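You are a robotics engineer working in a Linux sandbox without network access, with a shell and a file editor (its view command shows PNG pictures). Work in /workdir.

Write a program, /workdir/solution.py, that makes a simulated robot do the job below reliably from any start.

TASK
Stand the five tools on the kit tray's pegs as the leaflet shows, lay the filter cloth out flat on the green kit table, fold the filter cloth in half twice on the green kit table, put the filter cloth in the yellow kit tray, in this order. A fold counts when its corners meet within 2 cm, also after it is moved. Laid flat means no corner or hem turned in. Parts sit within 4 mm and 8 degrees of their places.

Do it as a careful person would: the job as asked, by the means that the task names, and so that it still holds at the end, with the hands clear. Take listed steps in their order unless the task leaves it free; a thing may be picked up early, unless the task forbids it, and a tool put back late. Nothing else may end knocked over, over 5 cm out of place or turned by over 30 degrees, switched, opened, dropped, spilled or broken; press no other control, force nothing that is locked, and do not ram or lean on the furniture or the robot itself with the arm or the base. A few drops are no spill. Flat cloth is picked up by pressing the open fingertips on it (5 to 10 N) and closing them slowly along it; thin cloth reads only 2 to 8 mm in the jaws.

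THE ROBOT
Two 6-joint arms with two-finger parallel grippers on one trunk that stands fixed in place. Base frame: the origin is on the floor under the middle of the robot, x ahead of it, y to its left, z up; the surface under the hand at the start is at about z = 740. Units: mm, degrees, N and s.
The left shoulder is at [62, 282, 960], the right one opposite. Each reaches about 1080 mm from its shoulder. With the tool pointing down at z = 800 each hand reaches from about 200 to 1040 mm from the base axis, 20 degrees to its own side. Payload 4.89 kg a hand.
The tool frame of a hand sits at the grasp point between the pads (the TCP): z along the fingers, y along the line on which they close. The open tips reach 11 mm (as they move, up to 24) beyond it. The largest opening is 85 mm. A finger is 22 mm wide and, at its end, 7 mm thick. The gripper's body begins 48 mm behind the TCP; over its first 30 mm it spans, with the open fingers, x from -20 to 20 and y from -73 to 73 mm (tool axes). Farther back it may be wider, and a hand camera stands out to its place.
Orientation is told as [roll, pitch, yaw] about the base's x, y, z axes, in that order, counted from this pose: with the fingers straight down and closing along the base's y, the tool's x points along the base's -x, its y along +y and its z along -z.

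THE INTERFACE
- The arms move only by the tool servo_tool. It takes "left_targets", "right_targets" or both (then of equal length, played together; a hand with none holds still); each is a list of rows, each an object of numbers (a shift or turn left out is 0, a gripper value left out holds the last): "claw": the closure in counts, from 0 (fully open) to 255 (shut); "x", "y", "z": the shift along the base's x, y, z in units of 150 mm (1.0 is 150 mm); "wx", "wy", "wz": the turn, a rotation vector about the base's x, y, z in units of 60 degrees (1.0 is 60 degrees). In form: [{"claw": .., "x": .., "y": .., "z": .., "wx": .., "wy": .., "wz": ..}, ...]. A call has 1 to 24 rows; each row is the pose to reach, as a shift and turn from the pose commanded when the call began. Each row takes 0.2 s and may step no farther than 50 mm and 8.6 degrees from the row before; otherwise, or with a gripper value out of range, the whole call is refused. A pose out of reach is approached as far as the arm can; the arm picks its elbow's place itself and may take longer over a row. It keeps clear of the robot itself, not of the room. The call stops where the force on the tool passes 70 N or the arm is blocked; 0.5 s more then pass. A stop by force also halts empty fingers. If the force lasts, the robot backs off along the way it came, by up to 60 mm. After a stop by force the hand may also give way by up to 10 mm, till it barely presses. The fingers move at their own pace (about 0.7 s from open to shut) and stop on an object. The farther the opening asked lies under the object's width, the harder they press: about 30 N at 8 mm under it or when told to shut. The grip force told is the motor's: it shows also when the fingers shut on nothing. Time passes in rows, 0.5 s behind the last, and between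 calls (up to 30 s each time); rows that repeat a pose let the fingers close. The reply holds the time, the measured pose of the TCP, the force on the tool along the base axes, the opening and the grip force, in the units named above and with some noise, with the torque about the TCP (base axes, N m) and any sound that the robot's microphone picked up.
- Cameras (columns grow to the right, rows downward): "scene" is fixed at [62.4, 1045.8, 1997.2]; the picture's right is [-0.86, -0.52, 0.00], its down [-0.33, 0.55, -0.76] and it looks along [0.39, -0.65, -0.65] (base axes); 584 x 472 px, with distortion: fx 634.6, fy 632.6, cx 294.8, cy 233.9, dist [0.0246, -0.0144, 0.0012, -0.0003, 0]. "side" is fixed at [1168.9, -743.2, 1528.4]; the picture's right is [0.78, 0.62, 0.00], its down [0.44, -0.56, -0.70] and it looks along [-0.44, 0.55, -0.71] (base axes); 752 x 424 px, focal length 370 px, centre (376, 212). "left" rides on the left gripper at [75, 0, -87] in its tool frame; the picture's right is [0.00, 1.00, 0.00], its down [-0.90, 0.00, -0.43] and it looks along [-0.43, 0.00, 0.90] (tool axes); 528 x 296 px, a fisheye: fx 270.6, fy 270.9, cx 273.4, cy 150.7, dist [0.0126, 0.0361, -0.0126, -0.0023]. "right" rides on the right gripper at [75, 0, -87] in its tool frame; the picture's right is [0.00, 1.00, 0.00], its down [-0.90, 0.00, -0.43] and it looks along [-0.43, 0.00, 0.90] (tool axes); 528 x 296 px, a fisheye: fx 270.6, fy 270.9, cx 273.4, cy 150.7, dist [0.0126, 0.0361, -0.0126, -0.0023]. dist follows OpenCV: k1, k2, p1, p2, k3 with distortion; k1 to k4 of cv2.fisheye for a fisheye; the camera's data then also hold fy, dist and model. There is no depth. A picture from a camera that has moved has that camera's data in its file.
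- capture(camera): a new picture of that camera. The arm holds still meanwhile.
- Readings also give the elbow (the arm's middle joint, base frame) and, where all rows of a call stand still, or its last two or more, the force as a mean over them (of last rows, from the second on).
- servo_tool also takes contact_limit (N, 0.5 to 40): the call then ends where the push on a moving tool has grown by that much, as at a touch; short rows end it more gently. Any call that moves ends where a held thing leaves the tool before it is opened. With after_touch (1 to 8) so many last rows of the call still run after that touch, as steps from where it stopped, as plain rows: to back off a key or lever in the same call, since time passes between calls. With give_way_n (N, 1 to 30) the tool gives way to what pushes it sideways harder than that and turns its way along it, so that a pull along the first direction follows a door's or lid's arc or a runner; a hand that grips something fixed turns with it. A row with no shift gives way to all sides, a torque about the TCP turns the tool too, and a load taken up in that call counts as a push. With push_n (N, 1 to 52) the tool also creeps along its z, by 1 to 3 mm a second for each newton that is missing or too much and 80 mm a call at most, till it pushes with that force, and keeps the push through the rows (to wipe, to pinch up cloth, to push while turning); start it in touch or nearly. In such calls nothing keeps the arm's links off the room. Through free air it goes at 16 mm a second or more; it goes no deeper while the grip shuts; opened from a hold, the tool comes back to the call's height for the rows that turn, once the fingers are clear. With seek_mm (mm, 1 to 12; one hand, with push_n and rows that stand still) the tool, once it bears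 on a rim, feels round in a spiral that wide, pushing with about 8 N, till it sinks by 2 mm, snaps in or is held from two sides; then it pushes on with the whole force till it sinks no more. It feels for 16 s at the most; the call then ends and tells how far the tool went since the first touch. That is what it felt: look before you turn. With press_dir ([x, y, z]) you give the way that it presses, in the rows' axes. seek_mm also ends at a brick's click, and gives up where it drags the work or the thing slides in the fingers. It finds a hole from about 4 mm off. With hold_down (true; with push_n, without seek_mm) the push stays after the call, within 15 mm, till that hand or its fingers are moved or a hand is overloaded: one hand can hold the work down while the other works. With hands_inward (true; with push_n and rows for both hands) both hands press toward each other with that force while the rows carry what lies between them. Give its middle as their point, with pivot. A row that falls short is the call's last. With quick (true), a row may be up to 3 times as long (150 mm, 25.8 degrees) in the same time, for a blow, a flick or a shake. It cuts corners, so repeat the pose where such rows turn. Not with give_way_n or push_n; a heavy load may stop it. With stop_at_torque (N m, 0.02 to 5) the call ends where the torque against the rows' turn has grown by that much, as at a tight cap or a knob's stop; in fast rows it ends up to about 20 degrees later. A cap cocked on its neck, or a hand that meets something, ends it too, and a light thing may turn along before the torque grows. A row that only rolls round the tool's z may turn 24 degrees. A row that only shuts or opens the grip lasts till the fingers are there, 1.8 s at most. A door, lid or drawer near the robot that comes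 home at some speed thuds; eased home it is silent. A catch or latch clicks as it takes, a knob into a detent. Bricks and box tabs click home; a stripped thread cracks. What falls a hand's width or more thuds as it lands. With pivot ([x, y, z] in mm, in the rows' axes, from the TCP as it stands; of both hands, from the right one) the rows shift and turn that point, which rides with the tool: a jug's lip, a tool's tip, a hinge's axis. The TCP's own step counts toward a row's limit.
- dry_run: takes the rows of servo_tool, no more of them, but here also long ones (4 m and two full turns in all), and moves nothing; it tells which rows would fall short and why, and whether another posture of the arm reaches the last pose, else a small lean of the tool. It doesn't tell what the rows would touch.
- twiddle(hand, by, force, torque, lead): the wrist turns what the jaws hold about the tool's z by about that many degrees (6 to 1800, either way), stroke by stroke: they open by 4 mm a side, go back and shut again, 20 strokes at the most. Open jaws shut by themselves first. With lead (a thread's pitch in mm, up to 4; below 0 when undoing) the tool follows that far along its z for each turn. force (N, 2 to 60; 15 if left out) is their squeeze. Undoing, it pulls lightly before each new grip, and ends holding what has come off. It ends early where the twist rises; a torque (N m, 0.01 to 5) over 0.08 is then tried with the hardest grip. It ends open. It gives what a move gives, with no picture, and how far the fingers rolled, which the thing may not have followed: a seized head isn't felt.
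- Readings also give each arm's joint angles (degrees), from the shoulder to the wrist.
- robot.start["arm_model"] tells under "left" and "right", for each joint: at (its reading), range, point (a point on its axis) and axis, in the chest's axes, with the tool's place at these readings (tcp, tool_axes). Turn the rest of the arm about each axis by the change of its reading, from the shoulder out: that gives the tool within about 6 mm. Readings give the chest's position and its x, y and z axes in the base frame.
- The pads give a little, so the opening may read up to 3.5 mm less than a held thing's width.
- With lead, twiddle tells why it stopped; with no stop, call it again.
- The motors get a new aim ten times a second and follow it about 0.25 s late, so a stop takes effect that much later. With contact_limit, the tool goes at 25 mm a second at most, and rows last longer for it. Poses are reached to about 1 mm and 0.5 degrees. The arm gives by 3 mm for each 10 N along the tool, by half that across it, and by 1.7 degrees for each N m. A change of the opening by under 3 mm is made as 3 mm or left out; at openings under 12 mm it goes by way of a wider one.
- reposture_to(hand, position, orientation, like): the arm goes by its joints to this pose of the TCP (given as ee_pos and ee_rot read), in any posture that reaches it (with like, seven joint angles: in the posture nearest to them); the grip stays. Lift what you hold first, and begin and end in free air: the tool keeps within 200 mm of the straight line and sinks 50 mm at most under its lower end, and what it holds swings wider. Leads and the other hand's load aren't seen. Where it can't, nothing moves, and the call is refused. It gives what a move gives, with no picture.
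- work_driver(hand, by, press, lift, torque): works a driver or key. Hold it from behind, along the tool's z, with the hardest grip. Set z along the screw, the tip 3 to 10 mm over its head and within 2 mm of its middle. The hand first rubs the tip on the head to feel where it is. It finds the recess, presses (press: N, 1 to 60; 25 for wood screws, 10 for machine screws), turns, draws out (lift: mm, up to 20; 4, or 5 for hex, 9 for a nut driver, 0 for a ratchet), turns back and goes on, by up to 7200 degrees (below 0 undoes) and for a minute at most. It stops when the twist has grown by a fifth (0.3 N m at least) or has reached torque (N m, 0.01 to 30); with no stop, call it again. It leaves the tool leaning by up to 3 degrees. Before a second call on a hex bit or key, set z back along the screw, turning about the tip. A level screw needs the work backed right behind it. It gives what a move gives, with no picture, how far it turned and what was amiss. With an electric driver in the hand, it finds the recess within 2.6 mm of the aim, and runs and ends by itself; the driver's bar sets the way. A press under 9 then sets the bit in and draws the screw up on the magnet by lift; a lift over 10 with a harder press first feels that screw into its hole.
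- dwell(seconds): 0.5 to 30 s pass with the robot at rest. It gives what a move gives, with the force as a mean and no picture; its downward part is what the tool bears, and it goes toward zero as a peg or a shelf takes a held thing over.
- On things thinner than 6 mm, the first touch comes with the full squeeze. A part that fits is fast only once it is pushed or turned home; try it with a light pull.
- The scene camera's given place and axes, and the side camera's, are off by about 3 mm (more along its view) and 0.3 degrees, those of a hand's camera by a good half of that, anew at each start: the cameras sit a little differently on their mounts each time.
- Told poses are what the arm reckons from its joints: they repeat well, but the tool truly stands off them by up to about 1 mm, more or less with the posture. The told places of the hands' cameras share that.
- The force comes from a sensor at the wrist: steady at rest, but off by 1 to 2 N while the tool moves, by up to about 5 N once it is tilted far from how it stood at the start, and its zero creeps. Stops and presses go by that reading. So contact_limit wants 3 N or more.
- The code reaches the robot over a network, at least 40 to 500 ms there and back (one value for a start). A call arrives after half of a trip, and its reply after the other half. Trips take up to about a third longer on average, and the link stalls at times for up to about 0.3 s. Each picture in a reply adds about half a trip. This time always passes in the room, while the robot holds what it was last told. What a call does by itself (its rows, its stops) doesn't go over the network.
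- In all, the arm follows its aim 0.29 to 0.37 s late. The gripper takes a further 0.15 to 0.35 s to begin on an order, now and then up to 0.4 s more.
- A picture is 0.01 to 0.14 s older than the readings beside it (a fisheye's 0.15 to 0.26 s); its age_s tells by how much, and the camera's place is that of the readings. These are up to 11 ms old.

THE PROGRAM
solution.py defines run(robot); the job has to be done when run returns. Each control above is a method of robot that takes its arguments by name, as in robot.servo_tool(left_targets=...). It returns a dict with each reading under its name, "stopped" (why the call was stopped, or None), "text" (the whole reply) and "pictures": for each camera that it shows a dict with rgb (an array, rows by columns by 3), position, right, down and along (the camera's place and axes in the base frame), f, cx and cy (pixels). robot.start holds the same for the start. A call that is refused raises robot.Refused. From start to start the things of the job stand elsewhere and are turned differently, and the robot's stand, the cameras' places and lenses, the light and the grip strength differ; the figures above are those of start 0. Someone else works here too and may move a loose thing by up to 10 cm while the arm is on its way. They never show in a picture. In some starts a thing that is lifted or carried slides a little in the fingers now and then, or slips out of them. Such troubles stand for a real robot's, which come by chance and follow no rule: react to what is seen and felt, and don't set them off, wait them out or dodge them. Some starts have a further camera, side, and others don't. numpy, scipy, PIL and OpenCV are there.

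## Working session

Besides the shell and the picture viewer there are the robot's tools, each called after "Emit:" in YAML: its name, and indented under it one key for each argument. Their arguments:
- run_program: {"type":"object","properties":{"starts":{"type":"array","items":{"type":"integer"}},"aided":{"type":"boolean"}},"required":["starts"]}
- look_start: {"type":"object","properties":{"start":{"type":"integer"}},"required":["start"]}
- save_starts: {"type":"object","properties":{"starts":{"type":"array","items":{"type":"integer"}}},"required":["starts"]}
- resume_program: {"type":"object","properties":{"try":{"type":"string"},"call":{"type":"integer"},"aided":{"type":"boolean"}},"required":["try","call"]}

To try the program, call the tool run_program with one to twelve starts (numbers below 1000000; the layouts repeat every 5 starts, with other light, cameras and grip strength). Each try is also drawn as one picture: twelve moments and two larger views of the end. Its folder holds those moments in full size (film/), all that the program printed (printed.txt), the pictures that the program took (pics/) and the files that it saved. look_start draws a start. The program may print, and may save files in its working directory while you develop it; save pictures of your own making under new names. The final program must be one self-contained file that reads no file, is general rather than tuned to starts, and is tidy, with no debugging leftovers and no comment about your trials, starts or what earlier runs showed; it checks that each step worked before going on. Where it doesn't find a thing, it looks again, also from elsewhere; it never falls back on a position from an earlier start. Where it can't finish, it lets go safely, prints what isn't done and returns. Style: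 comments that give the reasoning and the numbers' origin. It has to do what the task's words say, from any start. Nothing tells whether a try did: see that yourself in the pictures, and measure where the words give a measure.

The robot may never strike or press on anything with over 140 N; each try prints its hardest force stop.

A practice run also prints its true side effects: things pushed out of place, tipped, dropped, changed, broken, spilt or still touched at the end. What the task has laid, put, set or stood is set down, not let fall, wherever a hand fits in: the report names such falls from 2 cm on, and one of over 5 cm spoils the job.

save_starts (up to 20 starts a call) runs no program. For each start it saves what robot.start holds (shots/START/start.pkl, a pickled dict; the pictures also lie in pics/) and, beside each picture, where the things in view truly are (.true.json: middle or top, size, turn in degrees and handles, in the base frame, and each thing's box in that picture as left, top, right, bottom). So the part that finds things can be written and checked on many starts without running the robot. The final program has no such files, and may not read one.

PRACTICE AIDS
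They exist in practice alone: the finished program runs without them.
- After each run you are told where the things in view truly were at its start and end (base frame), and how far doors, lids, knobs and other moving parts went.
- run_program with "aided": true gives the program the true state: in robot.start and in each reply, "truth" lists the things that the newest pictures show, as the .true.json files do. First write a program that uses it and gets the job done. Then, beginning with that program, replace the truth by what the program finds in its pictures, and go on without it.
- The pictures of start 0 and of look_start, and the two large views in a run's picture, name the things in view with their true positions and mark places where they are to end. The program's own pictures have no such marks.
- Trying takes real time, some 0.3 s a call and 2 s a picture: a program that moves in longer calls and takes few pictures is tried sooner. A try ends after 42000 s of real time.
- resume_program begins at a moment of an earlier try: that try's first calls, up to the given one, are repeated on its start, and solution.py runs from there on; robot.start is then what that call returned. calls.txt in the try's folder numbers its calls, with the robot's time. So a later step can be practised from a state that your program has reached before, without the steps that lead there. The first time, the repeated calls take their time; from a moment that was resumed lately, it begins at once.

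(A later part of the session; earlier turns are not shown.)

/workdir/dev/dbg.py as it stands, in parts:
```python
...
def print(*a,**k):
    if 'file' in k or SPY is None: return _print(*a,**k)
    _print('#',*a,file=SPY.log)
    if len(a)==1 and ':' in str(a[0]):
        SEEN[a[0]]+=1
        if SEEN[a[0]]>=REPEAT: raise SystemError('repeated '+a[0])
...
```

```bash
cd /workdir; cat src/40_tools.py
```

```text
# --------------------------------------------------------------------------
# The tools.  Only the right hand reaches the pegs, so the left one sets
# down within its reach those that stand too far to the left.
# --------------------------------------------------------------------------
# Above the 1 to 2 N by which the force reading is off in motion.
TOUCH = 5.0
# A tool may slide down in the fingers by about this much and still be held.
SAG = 15.0
# Both hands reach this spot, and it is well away from the table's edge.
MEETING = np.array([780.0, -70.0])


class ToolWork:
    def __init__(self, bench):
        self.bench = bench
        self.rig = bench.rig
        self.held = None

    def wanted_yaw(self, tool):
        """The leaflet's view from above has the crevice tool's slot along the row, the upholstery tool's across."""
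        return self.bench.tray.place[2] + (0.0 if tool.name == "upholstery tool" else 90.0)

    def grip_for(self, hand, tool):
        """The hand's rotation for the best grip on a standing tool; None if it can't reach or has no room.

        A flat tool is taken by its faces, which sets its yaw exactly.  A far one is reached by leaning
        the hand about the line on which the fingers close, which leaves the pads upright.
        """
        pos = above(tool.place, tool.grip_height + self.bench.floor(tool.place))
        over = pos + (tool.height - tool.grip_height + 34) * UP
        way = self.bench.low_way(tool.place, MEETING, tool)
        farthest = above(max(way, key=lambda spot: dist(spot, arm_base(hand)[:2])), tool.grip_height + 20)
        yaws = outward(hand, pos) + np.arange(-90, 91, 15) if tool.round else tool.place[2] + np.array([0, 180])
        others = self.bench.obstacles(but=tool)
        grips = []
        for yaw, lean in itertools.product(yaws, range(0, 31, 5)):
            rot = facing(yaw, lean)
            if reach_margin(hand, over, rot) < 8 or reach_margin(hand, farthest, rot) < 16:
                continue
            room = clearance(others, *hand_spheres(pos, rot, tool.grip_width + 22))
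            if room > (3 if hand == "right" and tool.place[1] > 0 else -3):
                # A leaning hand is wider, which on the way may force the tool up over its neighbours.
                room = min(room, *(clearance(others, *hand_spheres(above(spot, tool.grip_height + 14), rot, tool.grip_width))
                                   for spot in way[:12]))
                grips.append((min(room, 14.0) - 0.2 * lean - 0.03 * abs(wrap(yaw - self.wanted_yaw(tool))), rot))
        return max(grips, key=lambda grip: grip[0], default=(0, None))[1]

    def free_spot(self, tool, near):
        """A bare place on the table that both hands reach."""
        spots = np.array([(x, y) for x in range(700, 820, 20) for y in range(-180, 61, 20)], float)
        spots = np.array([s for s in spots if all(reach_margin(h, above(s, 190), facing(0)) > 10 for h in HANDS)])
        return spots[np.argmax(np.minimum(self.bench.room(spots, but=tool), 120) - 0.05 * np.linalg.norm(spots - near, axis=1))]

    def holds(self, hand, tool):
        return abs(self.rig.gap(hand) - tool.grip_width) < 0.4 * tool.grip_width and self.rig.squeeze(hand) > 1

    def pick(self, hand, tool):
        """Take a standing tool and lift it clear."""
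        rig, bench = self.rig, self.bench
        floor = bench.floor(tool.place)
        for _ in range(3):
            rot = self.grip_for(hand, tool)
            if rot is None:
                raise Beyond(f"the {tool.name} is out of the {hand} hand's reach")
            # From just over the tool it is seen once more, as it may have been moved meanwhile.
            bench.travel_alone(hand, above(tool.place[:2] - 70 * tool_axes(rot)[:2, 2], floor + tool.height + 32), rot)
            views = [rig.picture(hand)]
            place = tool.fit(views, tool.place, floor=floor)
            if tool.match(views, tool.solid(place, floor)) < 0.5:
                raise Trouble(f"the {tool.name} is no longer where it was")
            moved, tool.place = dist(place[:2], tool.place[:2]), place
            if moved < 10:
                break
        if not tool.round:
            rot = yawed(wrap(tool.place[2] - yaw_of(rot), 180)) * rot
        rig.move(hand, above(tool.place, floor + tool.height + 28), rot, gap=tool.grip_width + 22)
        if rig.move(hand, above(tool.place, floor + tool.grip_height), contact_limit=TOUCH):
            raise Trouble(f"the fingers touched something on the way down to the {tool.name}")
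        rig.jaws({hand: tool.opening(tool.grip_width)})
        if not self.holds(hand, tool):
            raise Trouble(f"the fingers missed the {tool.name}")
        self.held = hand

    def foot_in_hand(self, hand, tool, picture):
        """By how much the foot of a held tool has slid along the pads, as a shift on the table."""
        pos, turned = self.rig.pos(hand), yawed(yaw_of(self.rig.rot(hand)))

        def solid(seat):
            rings = tool.rings @ Rotation.from_euler("y", seat[1], degrees=True).as_matrix().T
            return pos + (rings + [seat[0], 0, -tool.grip_height]) @ turned.as_matrix().T
        seat = climb(lambda s: class_counts(*silhouette(picture, solid(s))) @ tool.weights, [0, 0], [4, 4], 5)
        print(tool.name, "seat", seat, tool.match([picture], solid(seat)))  # DBG
        if abs(seat[1]) > 12 or abs(seat[0]) > 7:
            raise Trouble(f"the {tool.name} hangs askew in the {hand} hand")
        # The picture tells the shift to about 1.5 mm, so a lesser one is no news.
        return turned.apply([seat[0] * (abs(seat[0]) > 2.5), 0, 0])[:2]

    def carry(self, hand, tool, spots, yaw, last=0.0, least=14.0):
        """Take the held tool to some spots in turn and bring the hand to a yaw.

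        Its foot stays as low as clears everything, so that it has little way to fall and to roll if it slips.
        """
        rig = self.rig
        start, rot = rig.aim[hand]
        obstacles = self.bench.obstacles(but=tool)
        spots = np.vstack([self.bench.low_way(start, spots[0], tool), *spots[1:]])
        # The hand turns where there is most room.
        shares = np.r_[0.0, np.clip(self.bench.room(spots[1:], but=tool), 15, 100).cumsum()]
        rots = [yawed(wrap(yaw - yaw_of(rot)) * share / shares[-1]) * rot for share in shares]

        def lowest(spot, rot):
            for foot in np.arange(least, 160.0, 6.0) + self.bench.floor(spot):
                load = tool.solid(np.r_[spot, yaw_of(rot)], foot)[:, ::2].reshape(-1, 3)
                load = np.vstack([load, (load[:12] + above(spot, foot)) / 2])
                hand_room = clearance(obstacles, *hand_spheres(above(spot, foot + tool.grip_height), rot, rig.gap(hand)))
                if min(clearance(obstacles, load - SAG * UP, 0.0), hand_room) > 4:
                    break
            return foot
        feet = np.array([lowest(spot, rot) for spot, rot in zip(spots, rots)])
        feet = ndimage.maximum_filter1d(np.r_[feet[:-1], max(feet[-1], last)], 3)
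        feet = (feet - 14.0 * np.abs(np.subtract.outer(range(len(feet)), range(len(feet))))).max(axis=1)
        way = [(above(spot, foot + tool.grip_height), rot) for spot, foot, rot in zip(spots, feet, rots)]
        stopped = rig.follow({hand: [(pos, within_reach(hand, pos, rot)) for pos, rot in way]}, speed=145)
        if stopped or not self.holds(hand, tool):
            raise Trouble(stopped or f"the {tool.name} has left the {hand} hand")

    def let_go(self, hand, tool):
        """Open by a little only, as neighbours may stand close, and rise clear of the tool."""
        self.held = None
        self.rig.jaws({hand: min(max(self.rig.gap(hand), tool.grip_width) + 10, MAX_GAP)})
        pos = self.rig.aim[hand][0] + (tool.height - tool.grip_height + 45) * UP
        self.rig.move(hand, pos, within_reach(hand, pos, self.rig.aim[hand][1]), speed=150)

    def set_down(self, hand, tool, spot, yaw, **how):
        self.carry(hand, tool, [spot], yaw, **how)
        self.rig.move(hand, above(spot, tool.grip_height - 8), speed=25, contact_limit=TOUCH)
        self.let_go(hand, tool)
        tool.place = np.r_[spot, yaw]

    def pass_over(self, tool):
        """The left hand stands the tool within the right one's reach."""
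        self.pick("left", tool)
        yaw = yaw_of(self.rig.aim["left"][1])
        if tool_axes(self.rig.aim["left"][1])[2, 2] < -0.99 and not tool.round:
            yaw += wrap(self.wanted_yaw(tool) - yaw, 180)
        self.set_down("left", tool, self.free_spot(tool, MEETING), yaw)

    def put_on_peg(self, tool):
        rig, bench = self.rig, self.bench
        self.pick("right", tool)
        yaw, peg = self.wanted_yaw(tool), bench.peg(tool)
        ahead = heading(bench.tray.place[2])
        # With the peg off to one side of the fingers, one picture shows both it and the held tool.
        spots = [peg - 75 * ahead] if tool.name != "upholstery tool" else [peg - 85 * ahead + 10 * left_of(ahead),
                                                                           peg - 85 * ahead - 30 * left_of(ahead),
                                                                           peg - 65 * left_of(ahead)]
        spots[-1] = spots[-1] + 25 * heading(yaw)
        self.carry("right", tool, spots, yaw, last=TRAY_WALL + SAG + 5)
        picture = rig.picture("right")
        aim = peg - self.foot_in_hand("right", tool, picture)
        found = find_peg(picture, peg)
        print(tool.name, "peg", None if found is None else found - peg)  # DBG
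        if found is None or dist(found, peg) > 3:
            bench.gauged = False
            raise Trouble("the peg is no longer where it was")
        self.feel_onto_peg(tool, aim)
        doubtful = tool.soft or rig.pos("right")[2] > TABLE_Z + TRAY_FLOOR + tool.grip_height + 2
        self.let_go("right", tool)
        tool.place = np.r_[peg, yaw]
        if doubtful:
            self.press_home(tool)

    def press_home(self, tool):
        """Push a tool down on its peg with the fingertips, which also tells whether it is seated."""
        rig = self.rig
        gap = max(2 * tool.rings[-1, :, 1].max() - 16, 0.0)
        seated, rot = tips_at(above(tool.place, TRAY_FLOOR + tool.height), facing(tool.place[2]), gap)
        rig.move("right", seated + (PEG_TOP + 3) * UP, rot)
        rig.jaws({"right": gap})
        rig.move("right", seated - 6 * UP, speed=20, contact_limit=2 * TOUCH)
        proud = rig.pos("right")[2] - seated[2]
        print("proud", proud)  # DBG
        rig.shift("right", 25 * UP)
        if proud > 3:
            raise Trouble(f"the {tool.name} sticks on its peg")

    def feel_onto_peg(self, tool, aim):
        """Lower the held tool over its peg, which it fits to little more than 1 mm.

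        The tray is loose and would follow a rubbing search.  So if the socket's rim lands on the peg, the
        tool is lifted and put down again a little aside, first along the pads, which don't centre it.
        """
        rig = self.rig
        hover, rot = tool.grip_height + TRAY_WALL + SAG, rig.aim["right"][1]
        for aside in [(0, 0), (1.6, 0), (-1.6, 0), (0.8, 1.4), (-0.8, -1.4), (0.8, -1.4), (-0.8, 1.4), (3.2, 0), (-3.2, 0)]:
            spot = from_frame(np.r_[aim, yaw_of(rot)], aside)
            stopped = rig.follow({"right": [(above(rig.aim["right"][0], hover), rot), (above(spot, hover), rot)]}, speed=130)
            rig.aim["right"] = (rig.pos("right"), rot)
            gap = rig.gap("right")
            rig.move("right", above(spot, tool.grip_height - 4), speed=20, contact_limit=TOUCH)
            if stopped or not self.holds("right", tool):
                raise Trouble(stopped or f"the {tool.name} has left the right hand")
            hover = rig.pos("right")[2] - TABLE_Z + 3
            print("tap", aside, hover - 3 - tool.grip_height)  # DBG
            # A rubber socket rubs on the peg, which rounds it and so spreads the jaws.
            if hover - 3 - tool.grip_height < PEG_TOP - 5 or tool.soft and rig.gap("right") > gap + 1:
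                if tool.soft:
                    rig.move("right", above(spot, tool.grip_height + TRAY_FLOOR), speed=20, contact_limit=4 * TOUCH)
                return
        raise Trouble(f"the {tool.name} does not go onto its peg")

    # ---- a tool that has fallen over ----

    def plan_raising(self, tool):
        """A grip on a fallen tool's socket and the way to where it is set down: (hand, waypoints, upright).

        The hand leans toward the tool's mouth, so that a quarter turn stands the tool up and leaves the
        hand leaning the other way.  Where no arm can do that, the tool is first laid down at a better place.
        """
        rot, foot = resting(tool.rings, tool.place)
        axis = rot[:, 2]
        socket = foot + 21 * axis + self.bench.floor(tool.place) * UP
        across = unit(np.cross(UP, axis))
        obstacles = self.bench.obstacles(but=tool)
        table = [((self.bench.front + 400, 0, 0), np.array([400.0, 1000.0]), 0.0)]
        spot = self.free_spot(tool, (730, -110))
        raised = Rotation.from_rotvec(-across * np.arccos(axis[2]))
        plans = []
        for hand, lean, side, roll in itertools.product(HANDS, (45, 35, 25, 0, -25, -45), (1, -1), (0, 15, -15)):
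            along = Rotation.from_rotvec(across * (90 + lean), degrees=True).apply(axis)
            axes = np.array([np.cross(side * across, along), side * across, along]).T
            grip = Rotation.from_rotvec(axis * roll, degrees=True) * Rotation.from_matrix(axes @ TOOL_AXES)
            # The socket's middle lies 9 mm up the pads, which keeps the tips off the table.
            pos = socket - (14 + 0.3 * abs(roll)) * tool_axes(grip)[:, 2]
            lifted = pos + 60 * UP
            room = clearance(obstacles, *hand_spheres(pos, grip, 54))
            if min(reach_margin(hand, p, grip) for p in (pos, lifted)) < 4 or room < -4:
                continue
            for upright, yaw, high in itertools.product((True, False), range(-180, 180, 20), (0, 130)):
                turn = yawed(yaw) * (raised if upright else Rotation.identity())
                if (lean < 25 or roll) if upright else abs(wrap(bearing(turn.apply(axis)) - 180)) > 100:
                    continue
                end = above(spot, 21 if upright else 19) + turn.apply(pos - socket)
                cost = (300 * (not upright) + abs(lean - 45 * upright) + 3 * abs(roll) + 0.2 * abs(yaw) - 10 * min(room, 6)
                        + 0.1 * np.degrees(grip.magnitude()) + high)
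                plans.append((cost, hand, [(pos, grip), (lifted + high * UP, grip),
                                           (np.r_[end[:2], lifted[2] + high], turn * grip), (end, turn * grip)], upright))
        for _, hand, way, upright in sorted(plans, key=lambda plan: plan[0]):
            load = way[0][1].inv().apply(socket + np.outer([0, 0.5, 1], (tool.height - 21) * axis) - way[0][0])
            if reach_margin(hand, *way[-1]) > 4 and all(
                    reach_margin(hand, pos, rot) > 4 and clearance(obstacles + table, *hand_spheres(pos, rot, 50)) > 0
                    and clearance(obstacles, pos + rot.apply(load), 20.0) > 5 for pos, rot in poses_along(way[1:])):
                return hand, way, upright
        raise Beyond(f"the fallen {tool.name} is out of reach")

    def raise_fallen(self, tool):
        rig, bench = self.rig, self.bench
        middle = from_frame(tool.place, [0.4 * tool.height, 0])
        hand = min(HANDS, key=lambda h: dist(middle, arm_base(h)[:2]))
        views = []
        for aside in (-70, 70):
            pos = above(middle + [0, aside], 170)
            bench.travel_alone(hand, pos, within_reach(hand, pos, facing(0)))
            views.append(rig.picture(hand))
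        tool.place = None
        tool.place = bench.find_tool(tool, views)
        if tool.place is None or len(tool.place) == 3:
            return
        hand, (grip, lifted, over, end), upright = self.plan_raising(tool)
        bench.travel_alone(hand, *lifted, gap=54)
        rig.move(hand, grip[0] + 32 * UP)
        if rig.move(hand, *grip, contact_limit=TOUCH) and dist(rig.pos(hand), grip[0]) > 6:
            raise Trouble(f"the fingers touched something on the way down to the fallen {tool.name}")
        rig.jaws({hand: 0.0})
        if not (18 if tool.soft else 28) < rig.gap(hand) < 48:
            raise Trouble(f"the fingers missed the fallen {tool.name}")
        stopped = rig.follow({hand: [lifted, over, (end[0] + 18 * UP, end[1])]}, speed=140)
        if stopped:
            raise Trouble(stopped)
        rig.move(hand, end[0] - 12 * UP, speed=25, contact_limit=TOUCH)
        self.withdraw(hand, 60.0)
        bench.survey(1)

    def withdraw(self, hand, gap):
        """Open the fingers, draw them back along their length and rise."""
        self.rig.jaws({hand: min(gap, MAX_GAP)})
        pos, rot = self.rig.aim[hand]
        back = pos - 50 * tool_axes(rot)[:, 2] + 10 * UP
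        self.rig.follow({hand: [(p, within_reach(hand, p, rot)) for p, _ in
                                poses_along([(pos, rot), (back, rot), (above(back, max(back[2] - TABLE_Z, 170)), rot)])]})

    # ---- the whole step ----

    def misplaced(self):
        """Look at the row from two sides; gives the tools that are not seen on their pegs as wanted."""
        bench, views = self.bench, []
        for aside in (-60, 60):
            pos = above(from_frame(bench.tray.place, (75, aside)), 200)
            bench.travel_alone("right", pos, within_reach("right", pos, facing(bench.tray.place[2])))
            views.append(self.rig.picture("right"))
        wanted = np.array([np.r_[bench.peg(tool), self.wanted_yaw(tool)] for tool in bench.tools])
        places = np.array([tool.fit(views, guess, step=4.0, floor=TRAY_FLOOR) for tool, guess in zip(bench.tools, wanted)])
        # What all tools are off by in common is the tray's shift, or the camera's.
        offs = places - wanted - np.median(places - wanted, axis=0)
        print("offs", offs.round(1).tolist(), [round(t.match(views, t.solid(p, TRAY_FLOOR)), 2) for t, p in zip(bench.tools, places)])  # DBG
        return [tool for tool, place, off in zip(bench.tools, places, offs)
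                if tool.match(views, tool.solid(place, TRAY_FLOOR)) < 0.35 or np.hypot(*off[:2]) > 6 or abs(off[2]) > 9]

    def recover(self, tool):
        """Set down what a hand still holds, to take it anew; else free the hands and look at everything."""
        rig, hand = self.rig, self.held
        if hand is not None and self.holds(hand, tool):
            return self.set_down(hand, tool, self.free_spot(tool, MEETING), yaw_of(rig.aim[hand][1]), least=SAG + 7)
        self.held = None
        for hand in HANDS:
            if rig.pos(hand)[2] < TABLE_Z + 160:
                self.withdraw(hand, rig.gap(hand) + 12)
        self.bench.survey()

    def stand(self, tool):
        """Work on a tool until it is on its peg, or can't be found or reached."""
        troubled, in_vain = False, 0
        for _ in range(24):
            try:
                if troubled:
                    self.recover(tool)
                troubled = False
                if tool.place is None:
                    self.bench.survey(len(LOOKOUTS))
                    if tool.place is None:
                        raise Beyond(f"the {tool.name} is not in sight")
                elif not self.bench.gauged:
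                    self.bench.gauge_tray()
                elif len(tool.place) > 3:
                    self.raise_fallen(tool)
                elif self.grip_for("right", tool) is None:
                    self.pass_over(tool)
                else:
                    return self.put_on_peg(tool)
            except Trouble as trouble:
                print(f"{tool.name}: {trouble}")
                troubled = True
                in_vain += isinstance(trouble, Beyond)
                if in_vain == 2:
                    break
        self.recover(tool)

    def stand_all(self):
        """Stand the tools on their pegs in the leaflet's order; gives those with which that failed."""
        todo = self.bench.tools
        for again in (False, True):
            if again:
                self.bench.survey()
            for tool in todo:
                self.stand(tool)
            todo = self.misplaced()
            if not todo:
                break
        return todo
```

```bash
cd /workdir; cat dev/dbg.py dev/mk.sh dev/whole.sh dev/cl.sh dev/show.py dev/util.py; dev/cl.sh 029 6 | head -120
```

```text
import time, pickle
T0=time.time()
class Spy:
    def __init__(s,r): s.r=r; s.start=r.start; s.Refused=r.Refused; s.log=open('log.txt','w',buffering=1); s.last=r.start; s.meta=[]; s.rig=None; s.n=0
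    def where(s):
        import sys
        f=sys._getframe(2); n=[]
        while f and f.f_code.co_name!='run':
            if f.f_code.co_name not in('play','follow','move','shift','picture','<listcomp>','travel','travel_alone'): n.append(f.f_code.co_name)
            if isinstance(f.f_locals.get('self'),Rig): s.rig=f.f_locals['self']
            f=f.f_back
        return '<'.join(n[:2])
    def servo_tool(s,**k):
        if time.time()-T0>LIMIT: raise SystemError('dev time limit')
        r=s.last=s.r.servo_tool(**k); s.n+=1
        t=' '.join('%s %s %s F%s g%.1f/%.0f'%(h[0].upper(),np.round(np.subtract(r[h+'_ee_pos'],[0,0,740]),1).tolist(),np.round(r[h+'_ee_rot']).astype(int).tolist(),np.round(r[h+'_contact_force']).astype(int).tolist(),r[h+'_finger_gap'],r[h+'_grasp_force']) for h in HANDS if h+'_targets' in k).replace(', ',',')
        extra=[l.replace('the force on the tool changed by as much as was asked','TOUCH').split('; the commanded')[0][:150] for l in r['text'].split('\n') if not l.startswith(('left_','right_','chest','time_s','left joints','right joints'))]
        print(s.n,'t%.0f/%d'%(r['time_s'],time.time()-T0),s.where(),t,*extra,file=s.log)
        return r
    def capture(s,camera):
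        r=s.r.capture(camera=camera); s.n+=1; w=s.where()
        tr=r.get('truth'); tr=tr['things'] if isinstance(tr,dict) else tr
        s.truth=tr; c=[t for t in tr or [] if t['name']=='filter cloth']
        s.meta.append(dict(n=s.n,cam=camera,where=w,gap=s.last.get(camera+'_finger_gap'),truth=tr,state={k:v for k,v in s.last.items() if k.endswith(('ee_pos','ee_rot','gap','time_s'))},mount=s.rig.mount_error.get(camera) if s.rig else None))
        pickle.dump(s.meta,open('meta.pkl','wb'))
        print(s.n,'PIC',len(s.meta)-1,camera,w,*([str((np.array(c[0]['own_corners'])-[0,0,740]).astype(int).tolist()).replace(' ',''),c[0]['lies_open'],c[0]['top_z']-740] if c and SHOWCLOTH else []),file=s.log)
        return r
    def __getattr__(s,n): return getattr(s.r,n)
SHOWCLOTH=True
LIMIT=1200
_print=print
SPY=None
def print(*a,**k):
    if 'file' in k or SPY is None: return _print(*a,**k)
    _print('#',*a,file=SPY.log)
    if len(a)==1 and ':' in str(a[0]):
        SEEN[a[0]]+=1
        if SEEN[a[0]]>=REPEAT: raise SystemError('repeated '+a[0])
SEEN=collections.Counter(); REPEAT=3
def setup(robot,tray,mount,survey=True):
    rig=Rig(spy(robot)); bench=Bench(rig); bench.tray.place=np.array(tray,float); bench.gauged=True
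    rig.mount_error['right']=np.array(mount,float)
    if survey: bench.survey()
    return rig,bench
def spy(robot):
    global SPY,T0; T0=time.time()
    np.set_printoptions(precision=1,suppress=True,linewidth=200)
    SPY=Spy(robot); return SPY
def cloth(c='side'):
    SPY.capture(camera=c)
    for t in SPY.truth or []:
        if t['name']=='filter cloth': return np.array(t['own_corners'])
#!/bin/bash
# usage: dev/mk.sh < main   -> solution.py = src + dbg + main
cd /workdir; cat src/*.py dev/dbg.py dev/exp.py - > solution.py; python3 -m py_compile solution.py; date
#!/bin/bash
/workdir/dev/mk.sh <<E
LIMIT=${1:-3600}; REPEAT=${2:-4}
_run=run
def run(robot):
    _run(spy(robot))
E
#!/bin/bash
# cloth log, short: cl.sh run [start]
cat /workdir/runs/$(printf %03d $1)_start${2:-*}/log.txt | grep -v -E "look_over|look<overview [LR] |park<|rise<|PIC.*(take_corners|gauge_bin)|[0-9] take_corners<|gauge_bin<" | sed 's/array//g; s/ F\[[^]]*\]//g' | cut -c1-${W:-170}
from util import *
# show.py run start idxlist [cols] [width]
run=int(sys.argv[1]) if sys.argv[1]!='last' else int(sorted(glob.glob('/workdir/runs/*'))[-1].split('/')[-1][:3])
a=sys.argv[2:]+[None]*5
S=shots(run,None if a[0] in(None,'-') else a[0]); cols,w=int(a[2] or 3),int(a[3] or 440)
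idx=range(len(S)) if a[1] in(None,'-') else [i for t in a[1].split(',') for i in (range(int(t.split(':')[0]),min(len(S),int(t.split(':')[1])+1)) if ':' in t else [int(t)])]
ims=[]
for k in idx:
    i=cv2.imread(S.files[k]); s=min(w/i.shape[1],w*0.565/i.shape[0]); i=cv2.resize(i,None,fx=s,fy=s,interpolation=cv2.INTER_AREA if s<1 else cv2.INTER_CUBIC)
    cv2.putText(i,'%d %s %s'%(k,S.meta[k]['cam'],S.meta[k]['where']),(2,12),0,0.45,(255,0,255),1); ims.append(i)
cv2.imwrite('/workdir/tmp/a.png',mont(ims,cols))
import sys,glob,json,os,cv2,numpy as np
sys.path.insert(0,'/workdir/dev')
from mont import mont
def lib():
    g={}
    exec(compile(''.join(open(f).read() for f in sorted(glob.glob('/workdir/src/*.py'))),'lib','exec'),g); return g
globals().update({k:v for k,v in lib().items() if k[0]!='_'})
def rundir(n): return glob.glob('/workdir/runs/%03d_*'%n)[0]
def load(f,gap=85.2):
    d=json.load(open(f[:-4]+'.json')); d['rgb']=cv2.imread(f)[...,::-1]
    try: return Picture(d,gap if ('left' in f or 'right' in f) else None)
    except TypeError: return Picture(d)
def pic(run,n,gap=85.2): return load(glob.glob(rundir(run)+'/pics/%03d_*.png'%n)[0],gap)
import pickle
def rdir(run,start=None): return sorted(glob.glob('/workdir/runs/%03d_start%s'%(run,'*' if start is None else start)))[0]
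class shots:
    def __init__(s,run,start=None):
        d=rdir(run,start); s.meta=pickle.load(open(d+'/meta.pkl','rb'))
        s.files=sorted(glob.glob(d+'/pics/*.png'),key=lambda f:int(os.path.basename(f).split('_')[0]))[-len(s.meta):]
    def __len__(s): return len(s.meta)
    def __getitem__(s,i):
        m=s.meta[i]; f=s.files[i]; d=json.load(open(f[:-4]+'.json')); d['rgb']=cv2.imread(f)[...,::-1]
        p=Picture(d,m['gap'] if m['gap'] is not None else 85,m['mount'] if m['mount'] is not None else np.zeros(6)); p.meta=m; return p
PAL=np.array([[255,0,255],[0,140,0],[255,0,0],[0,100,255],[0,255,255],[0,0,0],[128,128,128],[200,230,255]],np.uint8)
def bgr(p): return p.rgb[...,::-1].copy()
def draw(p,solid,im=None,s=1):
    im=cv2.resize(bgr(p),None,fx=s,fy=s,interpolation=cv2.INTER_CUBIC) if im is None else im
    for r in p.project(solid): cv2.polylines(im,[np.round((r+0.5)*s-0.5).astype(np.int32)],True,(0,255,255))
    return im
np.set_printoptions(precision=1,suppress=True,linewidth=200)dev/cl.sh: line 3: printf: 029: invalid octal number
cat: /workdir/runs/002_start6/log.txt: No such file or directory
```

```bash
cd /workdir; W=200 dev/cl.sh 29 6 | awk '/take_heap|search/{f=1} f' | head -150
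```

```text
105 t197/544 take_heap<advance L [916.5,276.5,123.8] [0,0,-10] g51.9/0 R [600.5,-520.0,249.3] [0,0,0] g52.4/0
106 t200/559 take_heap<advance L [915.7,276.7,63.2] [0,0,-10] g51.9/0
107 t206/601 jaws<take_heap L [915.7,276.7,63.1] [0,0,-10] g4.3/4
108 t211/642 lead<touch_down L [716.3,-204.4,451.1] [-19,-18,3] g4.1/4
109 t216/686 lead<touch_down L [723.2,330.6,37.3] [0,0,0] g4.3/5
110 t218/700 jaws<release L [723.3,330.6,37.2] [0,0,0] g54.7/0
112 t220/709 gauge_box<advance L [799.7,295.6,259.8] [0,0,0] g0.0/16
113 PIC 24 left gauge_box<advance [[768,130,1],[801,134,1],[776,356,2],[625,192,6]] 0.33 60.0
114 t222/714 gauge_box<advance L [799.7,155.3,260.4] [0,0,0] g0.0/15
115 PIC 25 left gauge_box<advance [[768,130,1],[801,134,1],[776,356,2],[625,192,6]] 0.33 60.0
116 t224/721 overview<advance L [743.3,95.8,279.5] [0,14,-30] g0.0/15
117 PIC 26 left overview<advance [[768,130,1],[801,134,1],[776,356,2],[625,192,6]] 0.33 60.0
118 t227/729 overview<advance L [743.7,285.5,279.2] [0,14,30] g0.0/15
119 PIC 27 left overview<advance [[768,130,1],[801,134,1],[776,356,2],[625,192,6]] 0.33 60.0
# folds 0 excess [-174.   -97.2] fill 1.000 flaws [919, 96, 539, 5150] [739.5 241.8  76.6]
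# plans (2433, [623, 185], [815, 130], -1, 180, None) (2666, [664, 368], [623, 186], -1, 180, None) (2809, [747, 365], [863, 178], 1, 0, None)
# left corner [623.6 185.4] -159 116 -> [621.3 188.4] -161 117
# right corner [815.4 130.5] -59 587 -> [810.9 131.3] -76 312
123 t236/761 pinch<take_corners L [641.5,210.2,31.2] [0,-16,-25] g39.6/0 R [802.3,163.2,30.3] [0,-12,-15] g39.6/0
124 t240/806 pinch<take_corners L [649.1,225.7,27.7] [0,-16,-25] g4.8/6 R [805.6,177.2,29.0] [0,-12,-15] g4.8/4 right hand out of reach, approached as far as the arm can: row 8 (row 8: joint 3 at its 
125 t245/850 lead<lay_open L [699.5,-19.4,346.0] [0,-16,-99] g2.0/19 R [700.0,-182.0,344.5] [0,-12,-88] g2.8/20
126 t250/901 stretch<lay_open L [699.8,74.0,346.0] [0,-16,-99] g2.0/19 R [700.2,-275.3,344.1] [0,-12,-89] g2.8/20
127 t253/925 lead<touch_down L [950.2,74.4,295.9] [21,-19,-106] g2.0/19 R [952.2,-273.2,294.4] [12,-10,-92] g2.8/20
128 t256/971 lead<touch_down L [662.2,71.3,31.2] [0,-16,-99] g2.0/20 R [660.8,-272.2,31.0] [0,-12,-89] g2.4/20
129 t259/1006 unpinch<lay_open L [640.6,75.3,24.6] [0,-16,-99] g43.3/0 R [639.5,-272.6,26.1] [0,-12,-89] g44.0/0
132 t267/1033 overview<advance R [742.6,-202.0,279.2] [0,14,-30] g0.0/16
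133 PIC 30 right overview<advance [[824,-154,1],[623,-238,1],[871,-50,1],[616,84,1]] 0.53 33.0
134 t270/1043 overview<advance R [744.3,-11.3,280.2] [0,12,30] g0.0/17
135 PIC 31 right overview<advance [[824,-154,1],[623,-238,1],[871,-50,1],[616,84,1]] 0.53 33.0
# folds 0 excess [ -28.9 -102.7] fill 0.907 flaws [1210, 2135, 7443, 7126] [729.  -84.2  95.8]
# plans (1303, [632, 99], [869, -48], 1, 0, 292.0) (1772, [614, 87], [869, -48], 0, 0, None) (1778, [869, -48], [643, -296], 0, 0, None) (1948, [822, -151], [646, -299], 1, 0, None)
# right corner [869.2 -48.3] 10 65 -> [870.7 -48. ] 10 67
# left corner [633. 100.] 103 610 -> [615.5  82.7] 126 57
139 t280/1095 pinch<take_corners L [632.7,67.4,29.2] [0,0,-31] g40.5/0 R [842.3,-62.5,29.6] [0,0,-34] g40.5/0
140 t283/1135 pinch<take_corners L [623.0,50.4,25.5] [0,0,-31] g3.6/6 R [831.7,-77.7,26.2] [0,0,-34] g2.4/20
141 t287/1173 lead<lay_open L [700.5,8.4,344.1] [0,0,-89] g2.0/3 R [700.0,-237.9,344.4] [0,0,-93] g2.4/20
142 t288/1190 stretch<lay_open L [700.5,21.1,343.7] [0,0,-89] g2.0/2 R [701.0,-250.2,344.0] [0,0,-93] g2.4/20 stopped in row 6 (left hand): TOUCH
143 t293/1245 lead<lay_open L [860.0,17.5,30.7] [0,0,-90] g2.0/2 R [859.5,-246.2,29.2] [0,0,-92] g2.4/20
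144 t296/1276 unpinch<lay_open L [881.8,17.7,22.9] [0,0,-90] g44.4/2 R [881.7,-247.3,24.0] [0,0,-92] g44.4/0
146 t299/1296 slide<lay_open L [864.5,-9.2,35.7] [13,-6,-91] g0.0/17 R [869.8,-215.5,32.9] [0,0,-90] g0.0/12
147 t302/1317 slide<lay_open L [921.9,-9.7,25.0] [13,-6,-91] g0.0/16 R [927.4,-216.0,25.8] [0,0,-90] g0.0/11
150 t309/1350 overview<advance R [746.1,-209.0,280.4] [0,14,-30] g0.0/12
151 PIC 34 right overview<advance [[590,-25,-44],[599,-306,1],[950,-259,1],[900,31,1]] 0.95 10.0
152 t312/1363 overview<advance R [747.1,-19.1,281.1] [0,12,30] g0.0/12
153 PIC 35 right overview<advance [[590,-25,-44],[599,-306,1],[950,-259,1],[900,31,1]] 0.95 10.0
# folds 0 excess [-10.4  -0.8] fill 0.940 flaws [83, 1850, 41, 100] [ 754.3 -139.4    8.4]
# wipe [ 598.3 -280.6] 179 9 38.12345561805323
154 t319/1392 wipe<smooth L [652.0,-275.1,31.6] [0,-12,-90] g0.0/16 R [599.5,-519.8,250.7] [0,0,0] g0.0/12
155 t322/1417 unpinch<wipe L [627.3,-275.4,23.6] [0,-12,-90] g49.1/0
# wipe [594.4 -15.5] 159 13 4.151802930881615
157 t326/1437 wipe<smooth L [651.2,-37.3,29.2] [0,0,-111] g0.0/14
158 t330/1465 unpinch<wipe L [625.6,-28.1,27.5] [0,0,-111] g56.8/0
160 t335/1487 overview<advance L [579.1,461.2,249.5] [0,0,0] g0.0/16 R [745.0,-235.6,280.2] [0,14,-30] g0.0/12
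161 PIC 36 right overview<advance [[602,-16,-84],[583,-300,-25],[915,-240,1],[859,49,1]] 0.86 6.0
162 t337/1496 overview<advance L [580.4,459.3,250.7] [0,0,0] g0.0/16 R [744.1,-45.9,279.7] [0,14,30] g0.0/12
163 PIC 37 right overview<advance [[602,-16,-84],[583,-300,-25],[915,-240,1],[859,49,1]] 0.86 6.0
# folds 0 excess [-41.2   0.9] fill 0.915 flaws [67, 2688, 36, 93] [ 733.4 -121.7    9.9]
# plans (539, [861, 48], [911, -240], 1, 0, 292.0) (926, [583, 1], [861, 48], 1, 0, 292.0) (1016, [861, 48], [583, 1], -1, 180, 292.0) (1317, [911, -240], [597, -293], 1, 0, None)
# right corner [ 911.7 -240.1] -35 90 -> [ 914.7 -240.1] -35 78
# left corner [861.   48.8] 54 67 -> [857.3  47.8] 55 54
167 t347/1535 pinch<take_corners L [833.1,27.0,28.2] [0,0,-80] g40.5/0 R [884.2,-228.6,29.5] [0,0,-80] g40.0/0
168 t350/1566 pinch<take_corners L [814.2,23.8,25.4] [0,0,-80] g2.4/17 R [865.1,-231.8,26.1] [0,0,-80] g2.8/13
169 t354/1607 lead<lay_open L [700.8,17.0,342.9] [0,0,-91] g2.4/16 R [701.8,-245.9,344.1] [0,0,-92] g2.8/12
170 t359/1667 lead<lay_open L [860.3,16.9,28.8] [0,0,-92] g2.4/16 R [858.9,-244.4,29.2] [0,0,-91] g2.8/12
171 t366/1733 unpinch<lay_open L [881.8,16.6,23.2] [0,0,-92] g43.5/0 R [880.4,-244.9,23.4] [0,0,-91] g44.0/1
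173 t370/1756 slide<lay_open L [864.7,-10.2,36.1] [13,-6,-91] g0.0/15 R [869.7,-214.6,33.8] [0,0,-90] g0.0/16
174 t373/1778 slide<lay_open L [921.7,-10.6,26.4] [13,-6,-91] g0.0/14 R [927.2,-214.9,25.8] [0,0,-90] g0.0/16
177 t380/1808 overview<advance R [745.9,-208.8,280.0] [0,14,-30] g0.0/16
178 PIC 40 right overview<advance [[590,39,0],[587,-257,-5],[943,-263,1],[945,32,1]] 1.0 6.0
179 t383/1818 overview<advance R [746.2,-19.0,279.8] [0,12,30] g0.0/16
180 PIC 41 right overview<advance [[590,39,0],[587,-257,-5],[943,-263,1],[945,32,1]] 1.0 6.0
# folds 0 excess [-12.3   1.8] fill 0.990 flaws [119, 93, 102, 104] [ 772.2 -112.6  178.8]
# wipe [599.7   7.8] -179 8 3.210346633566777
181 t388/1843 wipe<smooth L [650.2,8.9,30.4] [0,0,-89] g0.0/15 R [599.7,-519.8,249.8] [0,0,0] g0.0/16
182 t391/1868 unpinch<wipe L [627.6,9.1,22.7] [0,0,-89] g46.3/1
# wipe [ 947.1 -116.3] 3 9 4.8155926256666515
184 t397/1893 wipe<smooth L [580.3,459.5,250.6] [0,0,0] g0.0/15 R [894.5,-119.0,29.7] [0,0,-86] g0.0/16
185 t400/1916 unpinch<wipe R [919.3,-117.2,23.3] [0,0,-86] g48.9/0
187 t403/1929 overview<advance R [744.5,-207.8,280.3] [0,14,-30] g0.0/16
188 PIC 42 right overview<advance [[600,35,1],[610,-260,1],[965,-251,1],[952,46,1]] 1.0 7.0
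189 t406/1939 overview<advance R [745.0,-17.4,280.0] [0,12,30] g0.0/15
190 PIC 43 right overview<advance [[600,35,1],[610,-260,1],[965,-251,1],[952,46,1]] 1.0 7.0
# folds 0 excess [4.4 1.8] fill 0.992 flaws [122, 117, 43, 127] [ 780.6 -107.6    1.5]
191 t411/1957 fold_once<advance L [775.5,21.1,67.6] [0,0,-89] g40.0/0 R [781.3,-237.0,67.8] [0,0,-89] g40.0/0
192 t412/1961 pinch<fold_once L [775.6,20.9,30.0] [0,0,-88] g40.0/0 R [781.5,-236.6,30.0] [0,0,-88] g40.0/0
193 t421/2058 pinch<fold_once L [776.1,20.4,25.7] [0,0,-89] g5.2/3 R [781.8,-236.6,26.0] [0,0,-88] g6.0/3
194 t424/2093 lead<touch_down L [622.4,17.9,199.4] [0,0,-89] g2.4/20 R [630.2,-240.3,200.3] [0,0,-88] g2.4/20
195 t428/2140 lead<touch_down L [829.2,23.1,34.0] [0,0,-89] g2.4/20 R [834.7,-234.4,34.0] [0,0,-88] g2.4/19
196 t429/2155 jaws<sweep_off L [829.1,23.1,34.0] [0,0,-89] g22.4/0 R [834.7,-234.4,34.1] [0,0,-88] g22.4/0
197 t431/2166 sweep_off<fold_once L [871.2,24.8,82.2] [0,0,-89] g22.4/0 R [877.2,-233.5,81.6] [0,0,-88] g22.4/0
199 t436/2184 overview<advance R [743.6,-177.9,215.5] [0,14,-30] g0.0/16
200 PIC 44 right overview<advance [[666,41,2],[673,-257,1],[678,-260,1],[671,38,1]] 0.51 15.0
201 t439/2193 overview<advance R [745.6,-37.3,214.7] [0,14,30] g0.0/16
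202 PIC 45 right overview<advance [[666,41,2],[673,-257,1],[678,-260,1],[671,38,1]] 0.51 15.0
# folds 1 excess [4.7 8. ] fill 1.000 flaws [51, 96, 77, 108] [ 756.4 -106.3   91.2]
203 t441/2203 fold_again<advance R [756.6,-103.5,57.5] [0,0,1] g79.9/0
204 t442/2206 pinch<fold_again R [756.8,-103.5,20.3] [0,0,1] g80.4/0
205 t447/2264 pinch<fold_again R [757.5,-103.1,27.0] [0,0,1] g7.6/19
206 t451/2312 lead<touch_down R [831.5,-120.3,164.9] [0,0,-90] g4.1/12
207 t453/2343 lead<touch_down R [659.9,-120.2,35.6] [1,0,-90] g4.3/13
208 t455/2360 jaws<sweep_off R [660.1,-120.3,34.0] [0,0,-90] g22.4/0
209 t456/2374 sweep_off<fold_again R [618.1,-120.6,82.1] [0,0,-90] g22.4/0
210 t459/2381 overview<advance R [714.7,-171.0,150.6] [0,14,-30] g0.0/15
211 PIC 46 right overview<advance [[747,-32,1],[750,-39,1],[761,-43,3],[762,-58,7]] 0.27 23.0
212 t461/2391 overview<advance R [715.1,-70.9,149.7] [0,14,30] g0.0/15
213 PIC 47 right overview<advance [[747,-32,1],[750,-39,1],[761,-43,3],[762,-58,7]] 0.27 23.0
# folds 2 excess [ 6.7 10. ] fill 0.963 flaws [29, 134, 316, 309] [ 678.1 -119.9   87.1]
214 t464/2401 gauge_box<stow R [800.8,-354.8,261.2] [0,0,0] g0.0/15
215 PIC 48 right gauge_box<stow [[747,-32,1],[750,-39,1],[761,-43,3],[762,-58,7]] 0.27 23.0
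216 t466/2409 gauge_box<stow R [799.5,-492.9,259.4] [0,0,0] g0.0/15
217 PIC 49 right gauge_box<stow [[747,-32,1],[750,-39,1],[761,-43,3],[762,-58,7]] 0.27 23.0
218 t469/2419 stow<advance R [520.7,-118.3,128.8] [0,0,-90] g66.4/0
219 t472/2424 stow<advance R [531.4,-120.5,25.0] [72,0,-90] g66.4/0
220 t476/2440 slide<stow L [677.3,-119.1,26.5] [0,0,-3] g69.6/0
221 t479/2458 slide<stow L [646.3,-119.6,19.4] [0,0,0] g70.4/1
222 t480/2467 stow<advance R [574.5,-121.2,10.7] [72,0,-90] g66.4/0
223 t482/2488 jaws<stow R [574.3,-121.1,11.2] [72,0,-90] g3.6/20
225 t492/2627 lead<stow R [763.5,-222.9,182.8] [0,0,0] g3.2/20
226 t495/2665 lead<stow R [761.7,-472.8,40.7] [0,0,0] g3.2/20
227 t496/2680 jaws<sweep_off R [761.7,-472.7,39.7] [0,0,0] g22.4/0
228 t498/2693 sweep_off<stow R [761.6,-514.4,87.7] [0,0,0] g22.4/0
229 t500/2697 overview<advance L [580.3,459.7,250.0] [0,0,0] g0.0/16 R [745.9,-472.6,150.5] [0,14,-30] g0.0/15
230 PIC 50 right overview<advance [[675,-360,6],[682,-366,5],[684,-352,6],[693,-348,13]] 0.27 26.0
231 t502/2705 overview<advance R [746.1,-373.0,149.9] [0,14,30] g0.0/14
232 PIC 51 right overview<advance [[675,-360,6],[682,-366,5],[684,-352,6],[693,-348,13]] 0.27 26.0
# folds 2 excess [ 8.  11.5] fill 1.004 flaws [53, 80, 121, 340] [ 761.  -432.7  177.7]
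233 t505/2715 misplaced R [879.7,-482.7,200.3] [0,0,0] g85.3/0
234 PIC 52 right misplaced [[675,-360,6],[682,-366,5],[684,-352,6],[693,-348,13]] 0.27 26.0
235 t507/2721 misplaced R [880.3,-362.8,199.9] [0,0,0] g85.3/0
236 PIC 53 right misplaced [[675,-360,6],[682,-366,5],[684,-352,6],[693,-348,13]] 0.27 26.0
# offs [[-0.6, 1.4, -3.0], [-0.1, 1.8, 0.0], [0.0, 0.0, 0.0], [0.5, -1.0, 0.0], [0.4, -0.8, 5.6]] [np.float64(0.82), np.float64(0.91), np.float64(0.92), np.float64(0.77), np.float64(0.72)]
237 t510/2733 stand_clear R [600.3,-519.4,250.0] [0,0,0] g85.3/0
```

```bash
cd /workdir; nproc; free -g; python3 -c "import mujoco; print(mujoco.__version__)"; ls runs; cat dev/ed.py
```

```text
2
               total        used        free      shared  buff/cache   available
Mem:               3           0           3           0           0           3
Swap:              0           0           0
3.10.0
002_start1
003_start0
004_start0
005_start0
006_start0
007_start0
008_start1
008_start2
008_start4
009_start0
010_start3
011_start0
012_start0
013_start0
014_start0
015_start0
016_start0
017_start0
018_start0
019_start0
020_start0
021_start0
022_start0
023_start0
024_start5
025_start5
026_start5
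027_start5
028_start5
029_start6
def edit(p,*pairs):
    p='/workdir/src/'+p; s=open(p).read()
    for a,b in pairs:
        if isinstance(a,tuple): i=s.index(a[0]); j=s.index(a[1],i) if a[1] else len(s); s=s[:i]+b+s[j:]
        else:
            assert s.count(a)==1,(a,s.count(a)); s=s.replace(a,b)
    open(p,'w').write(s)
```

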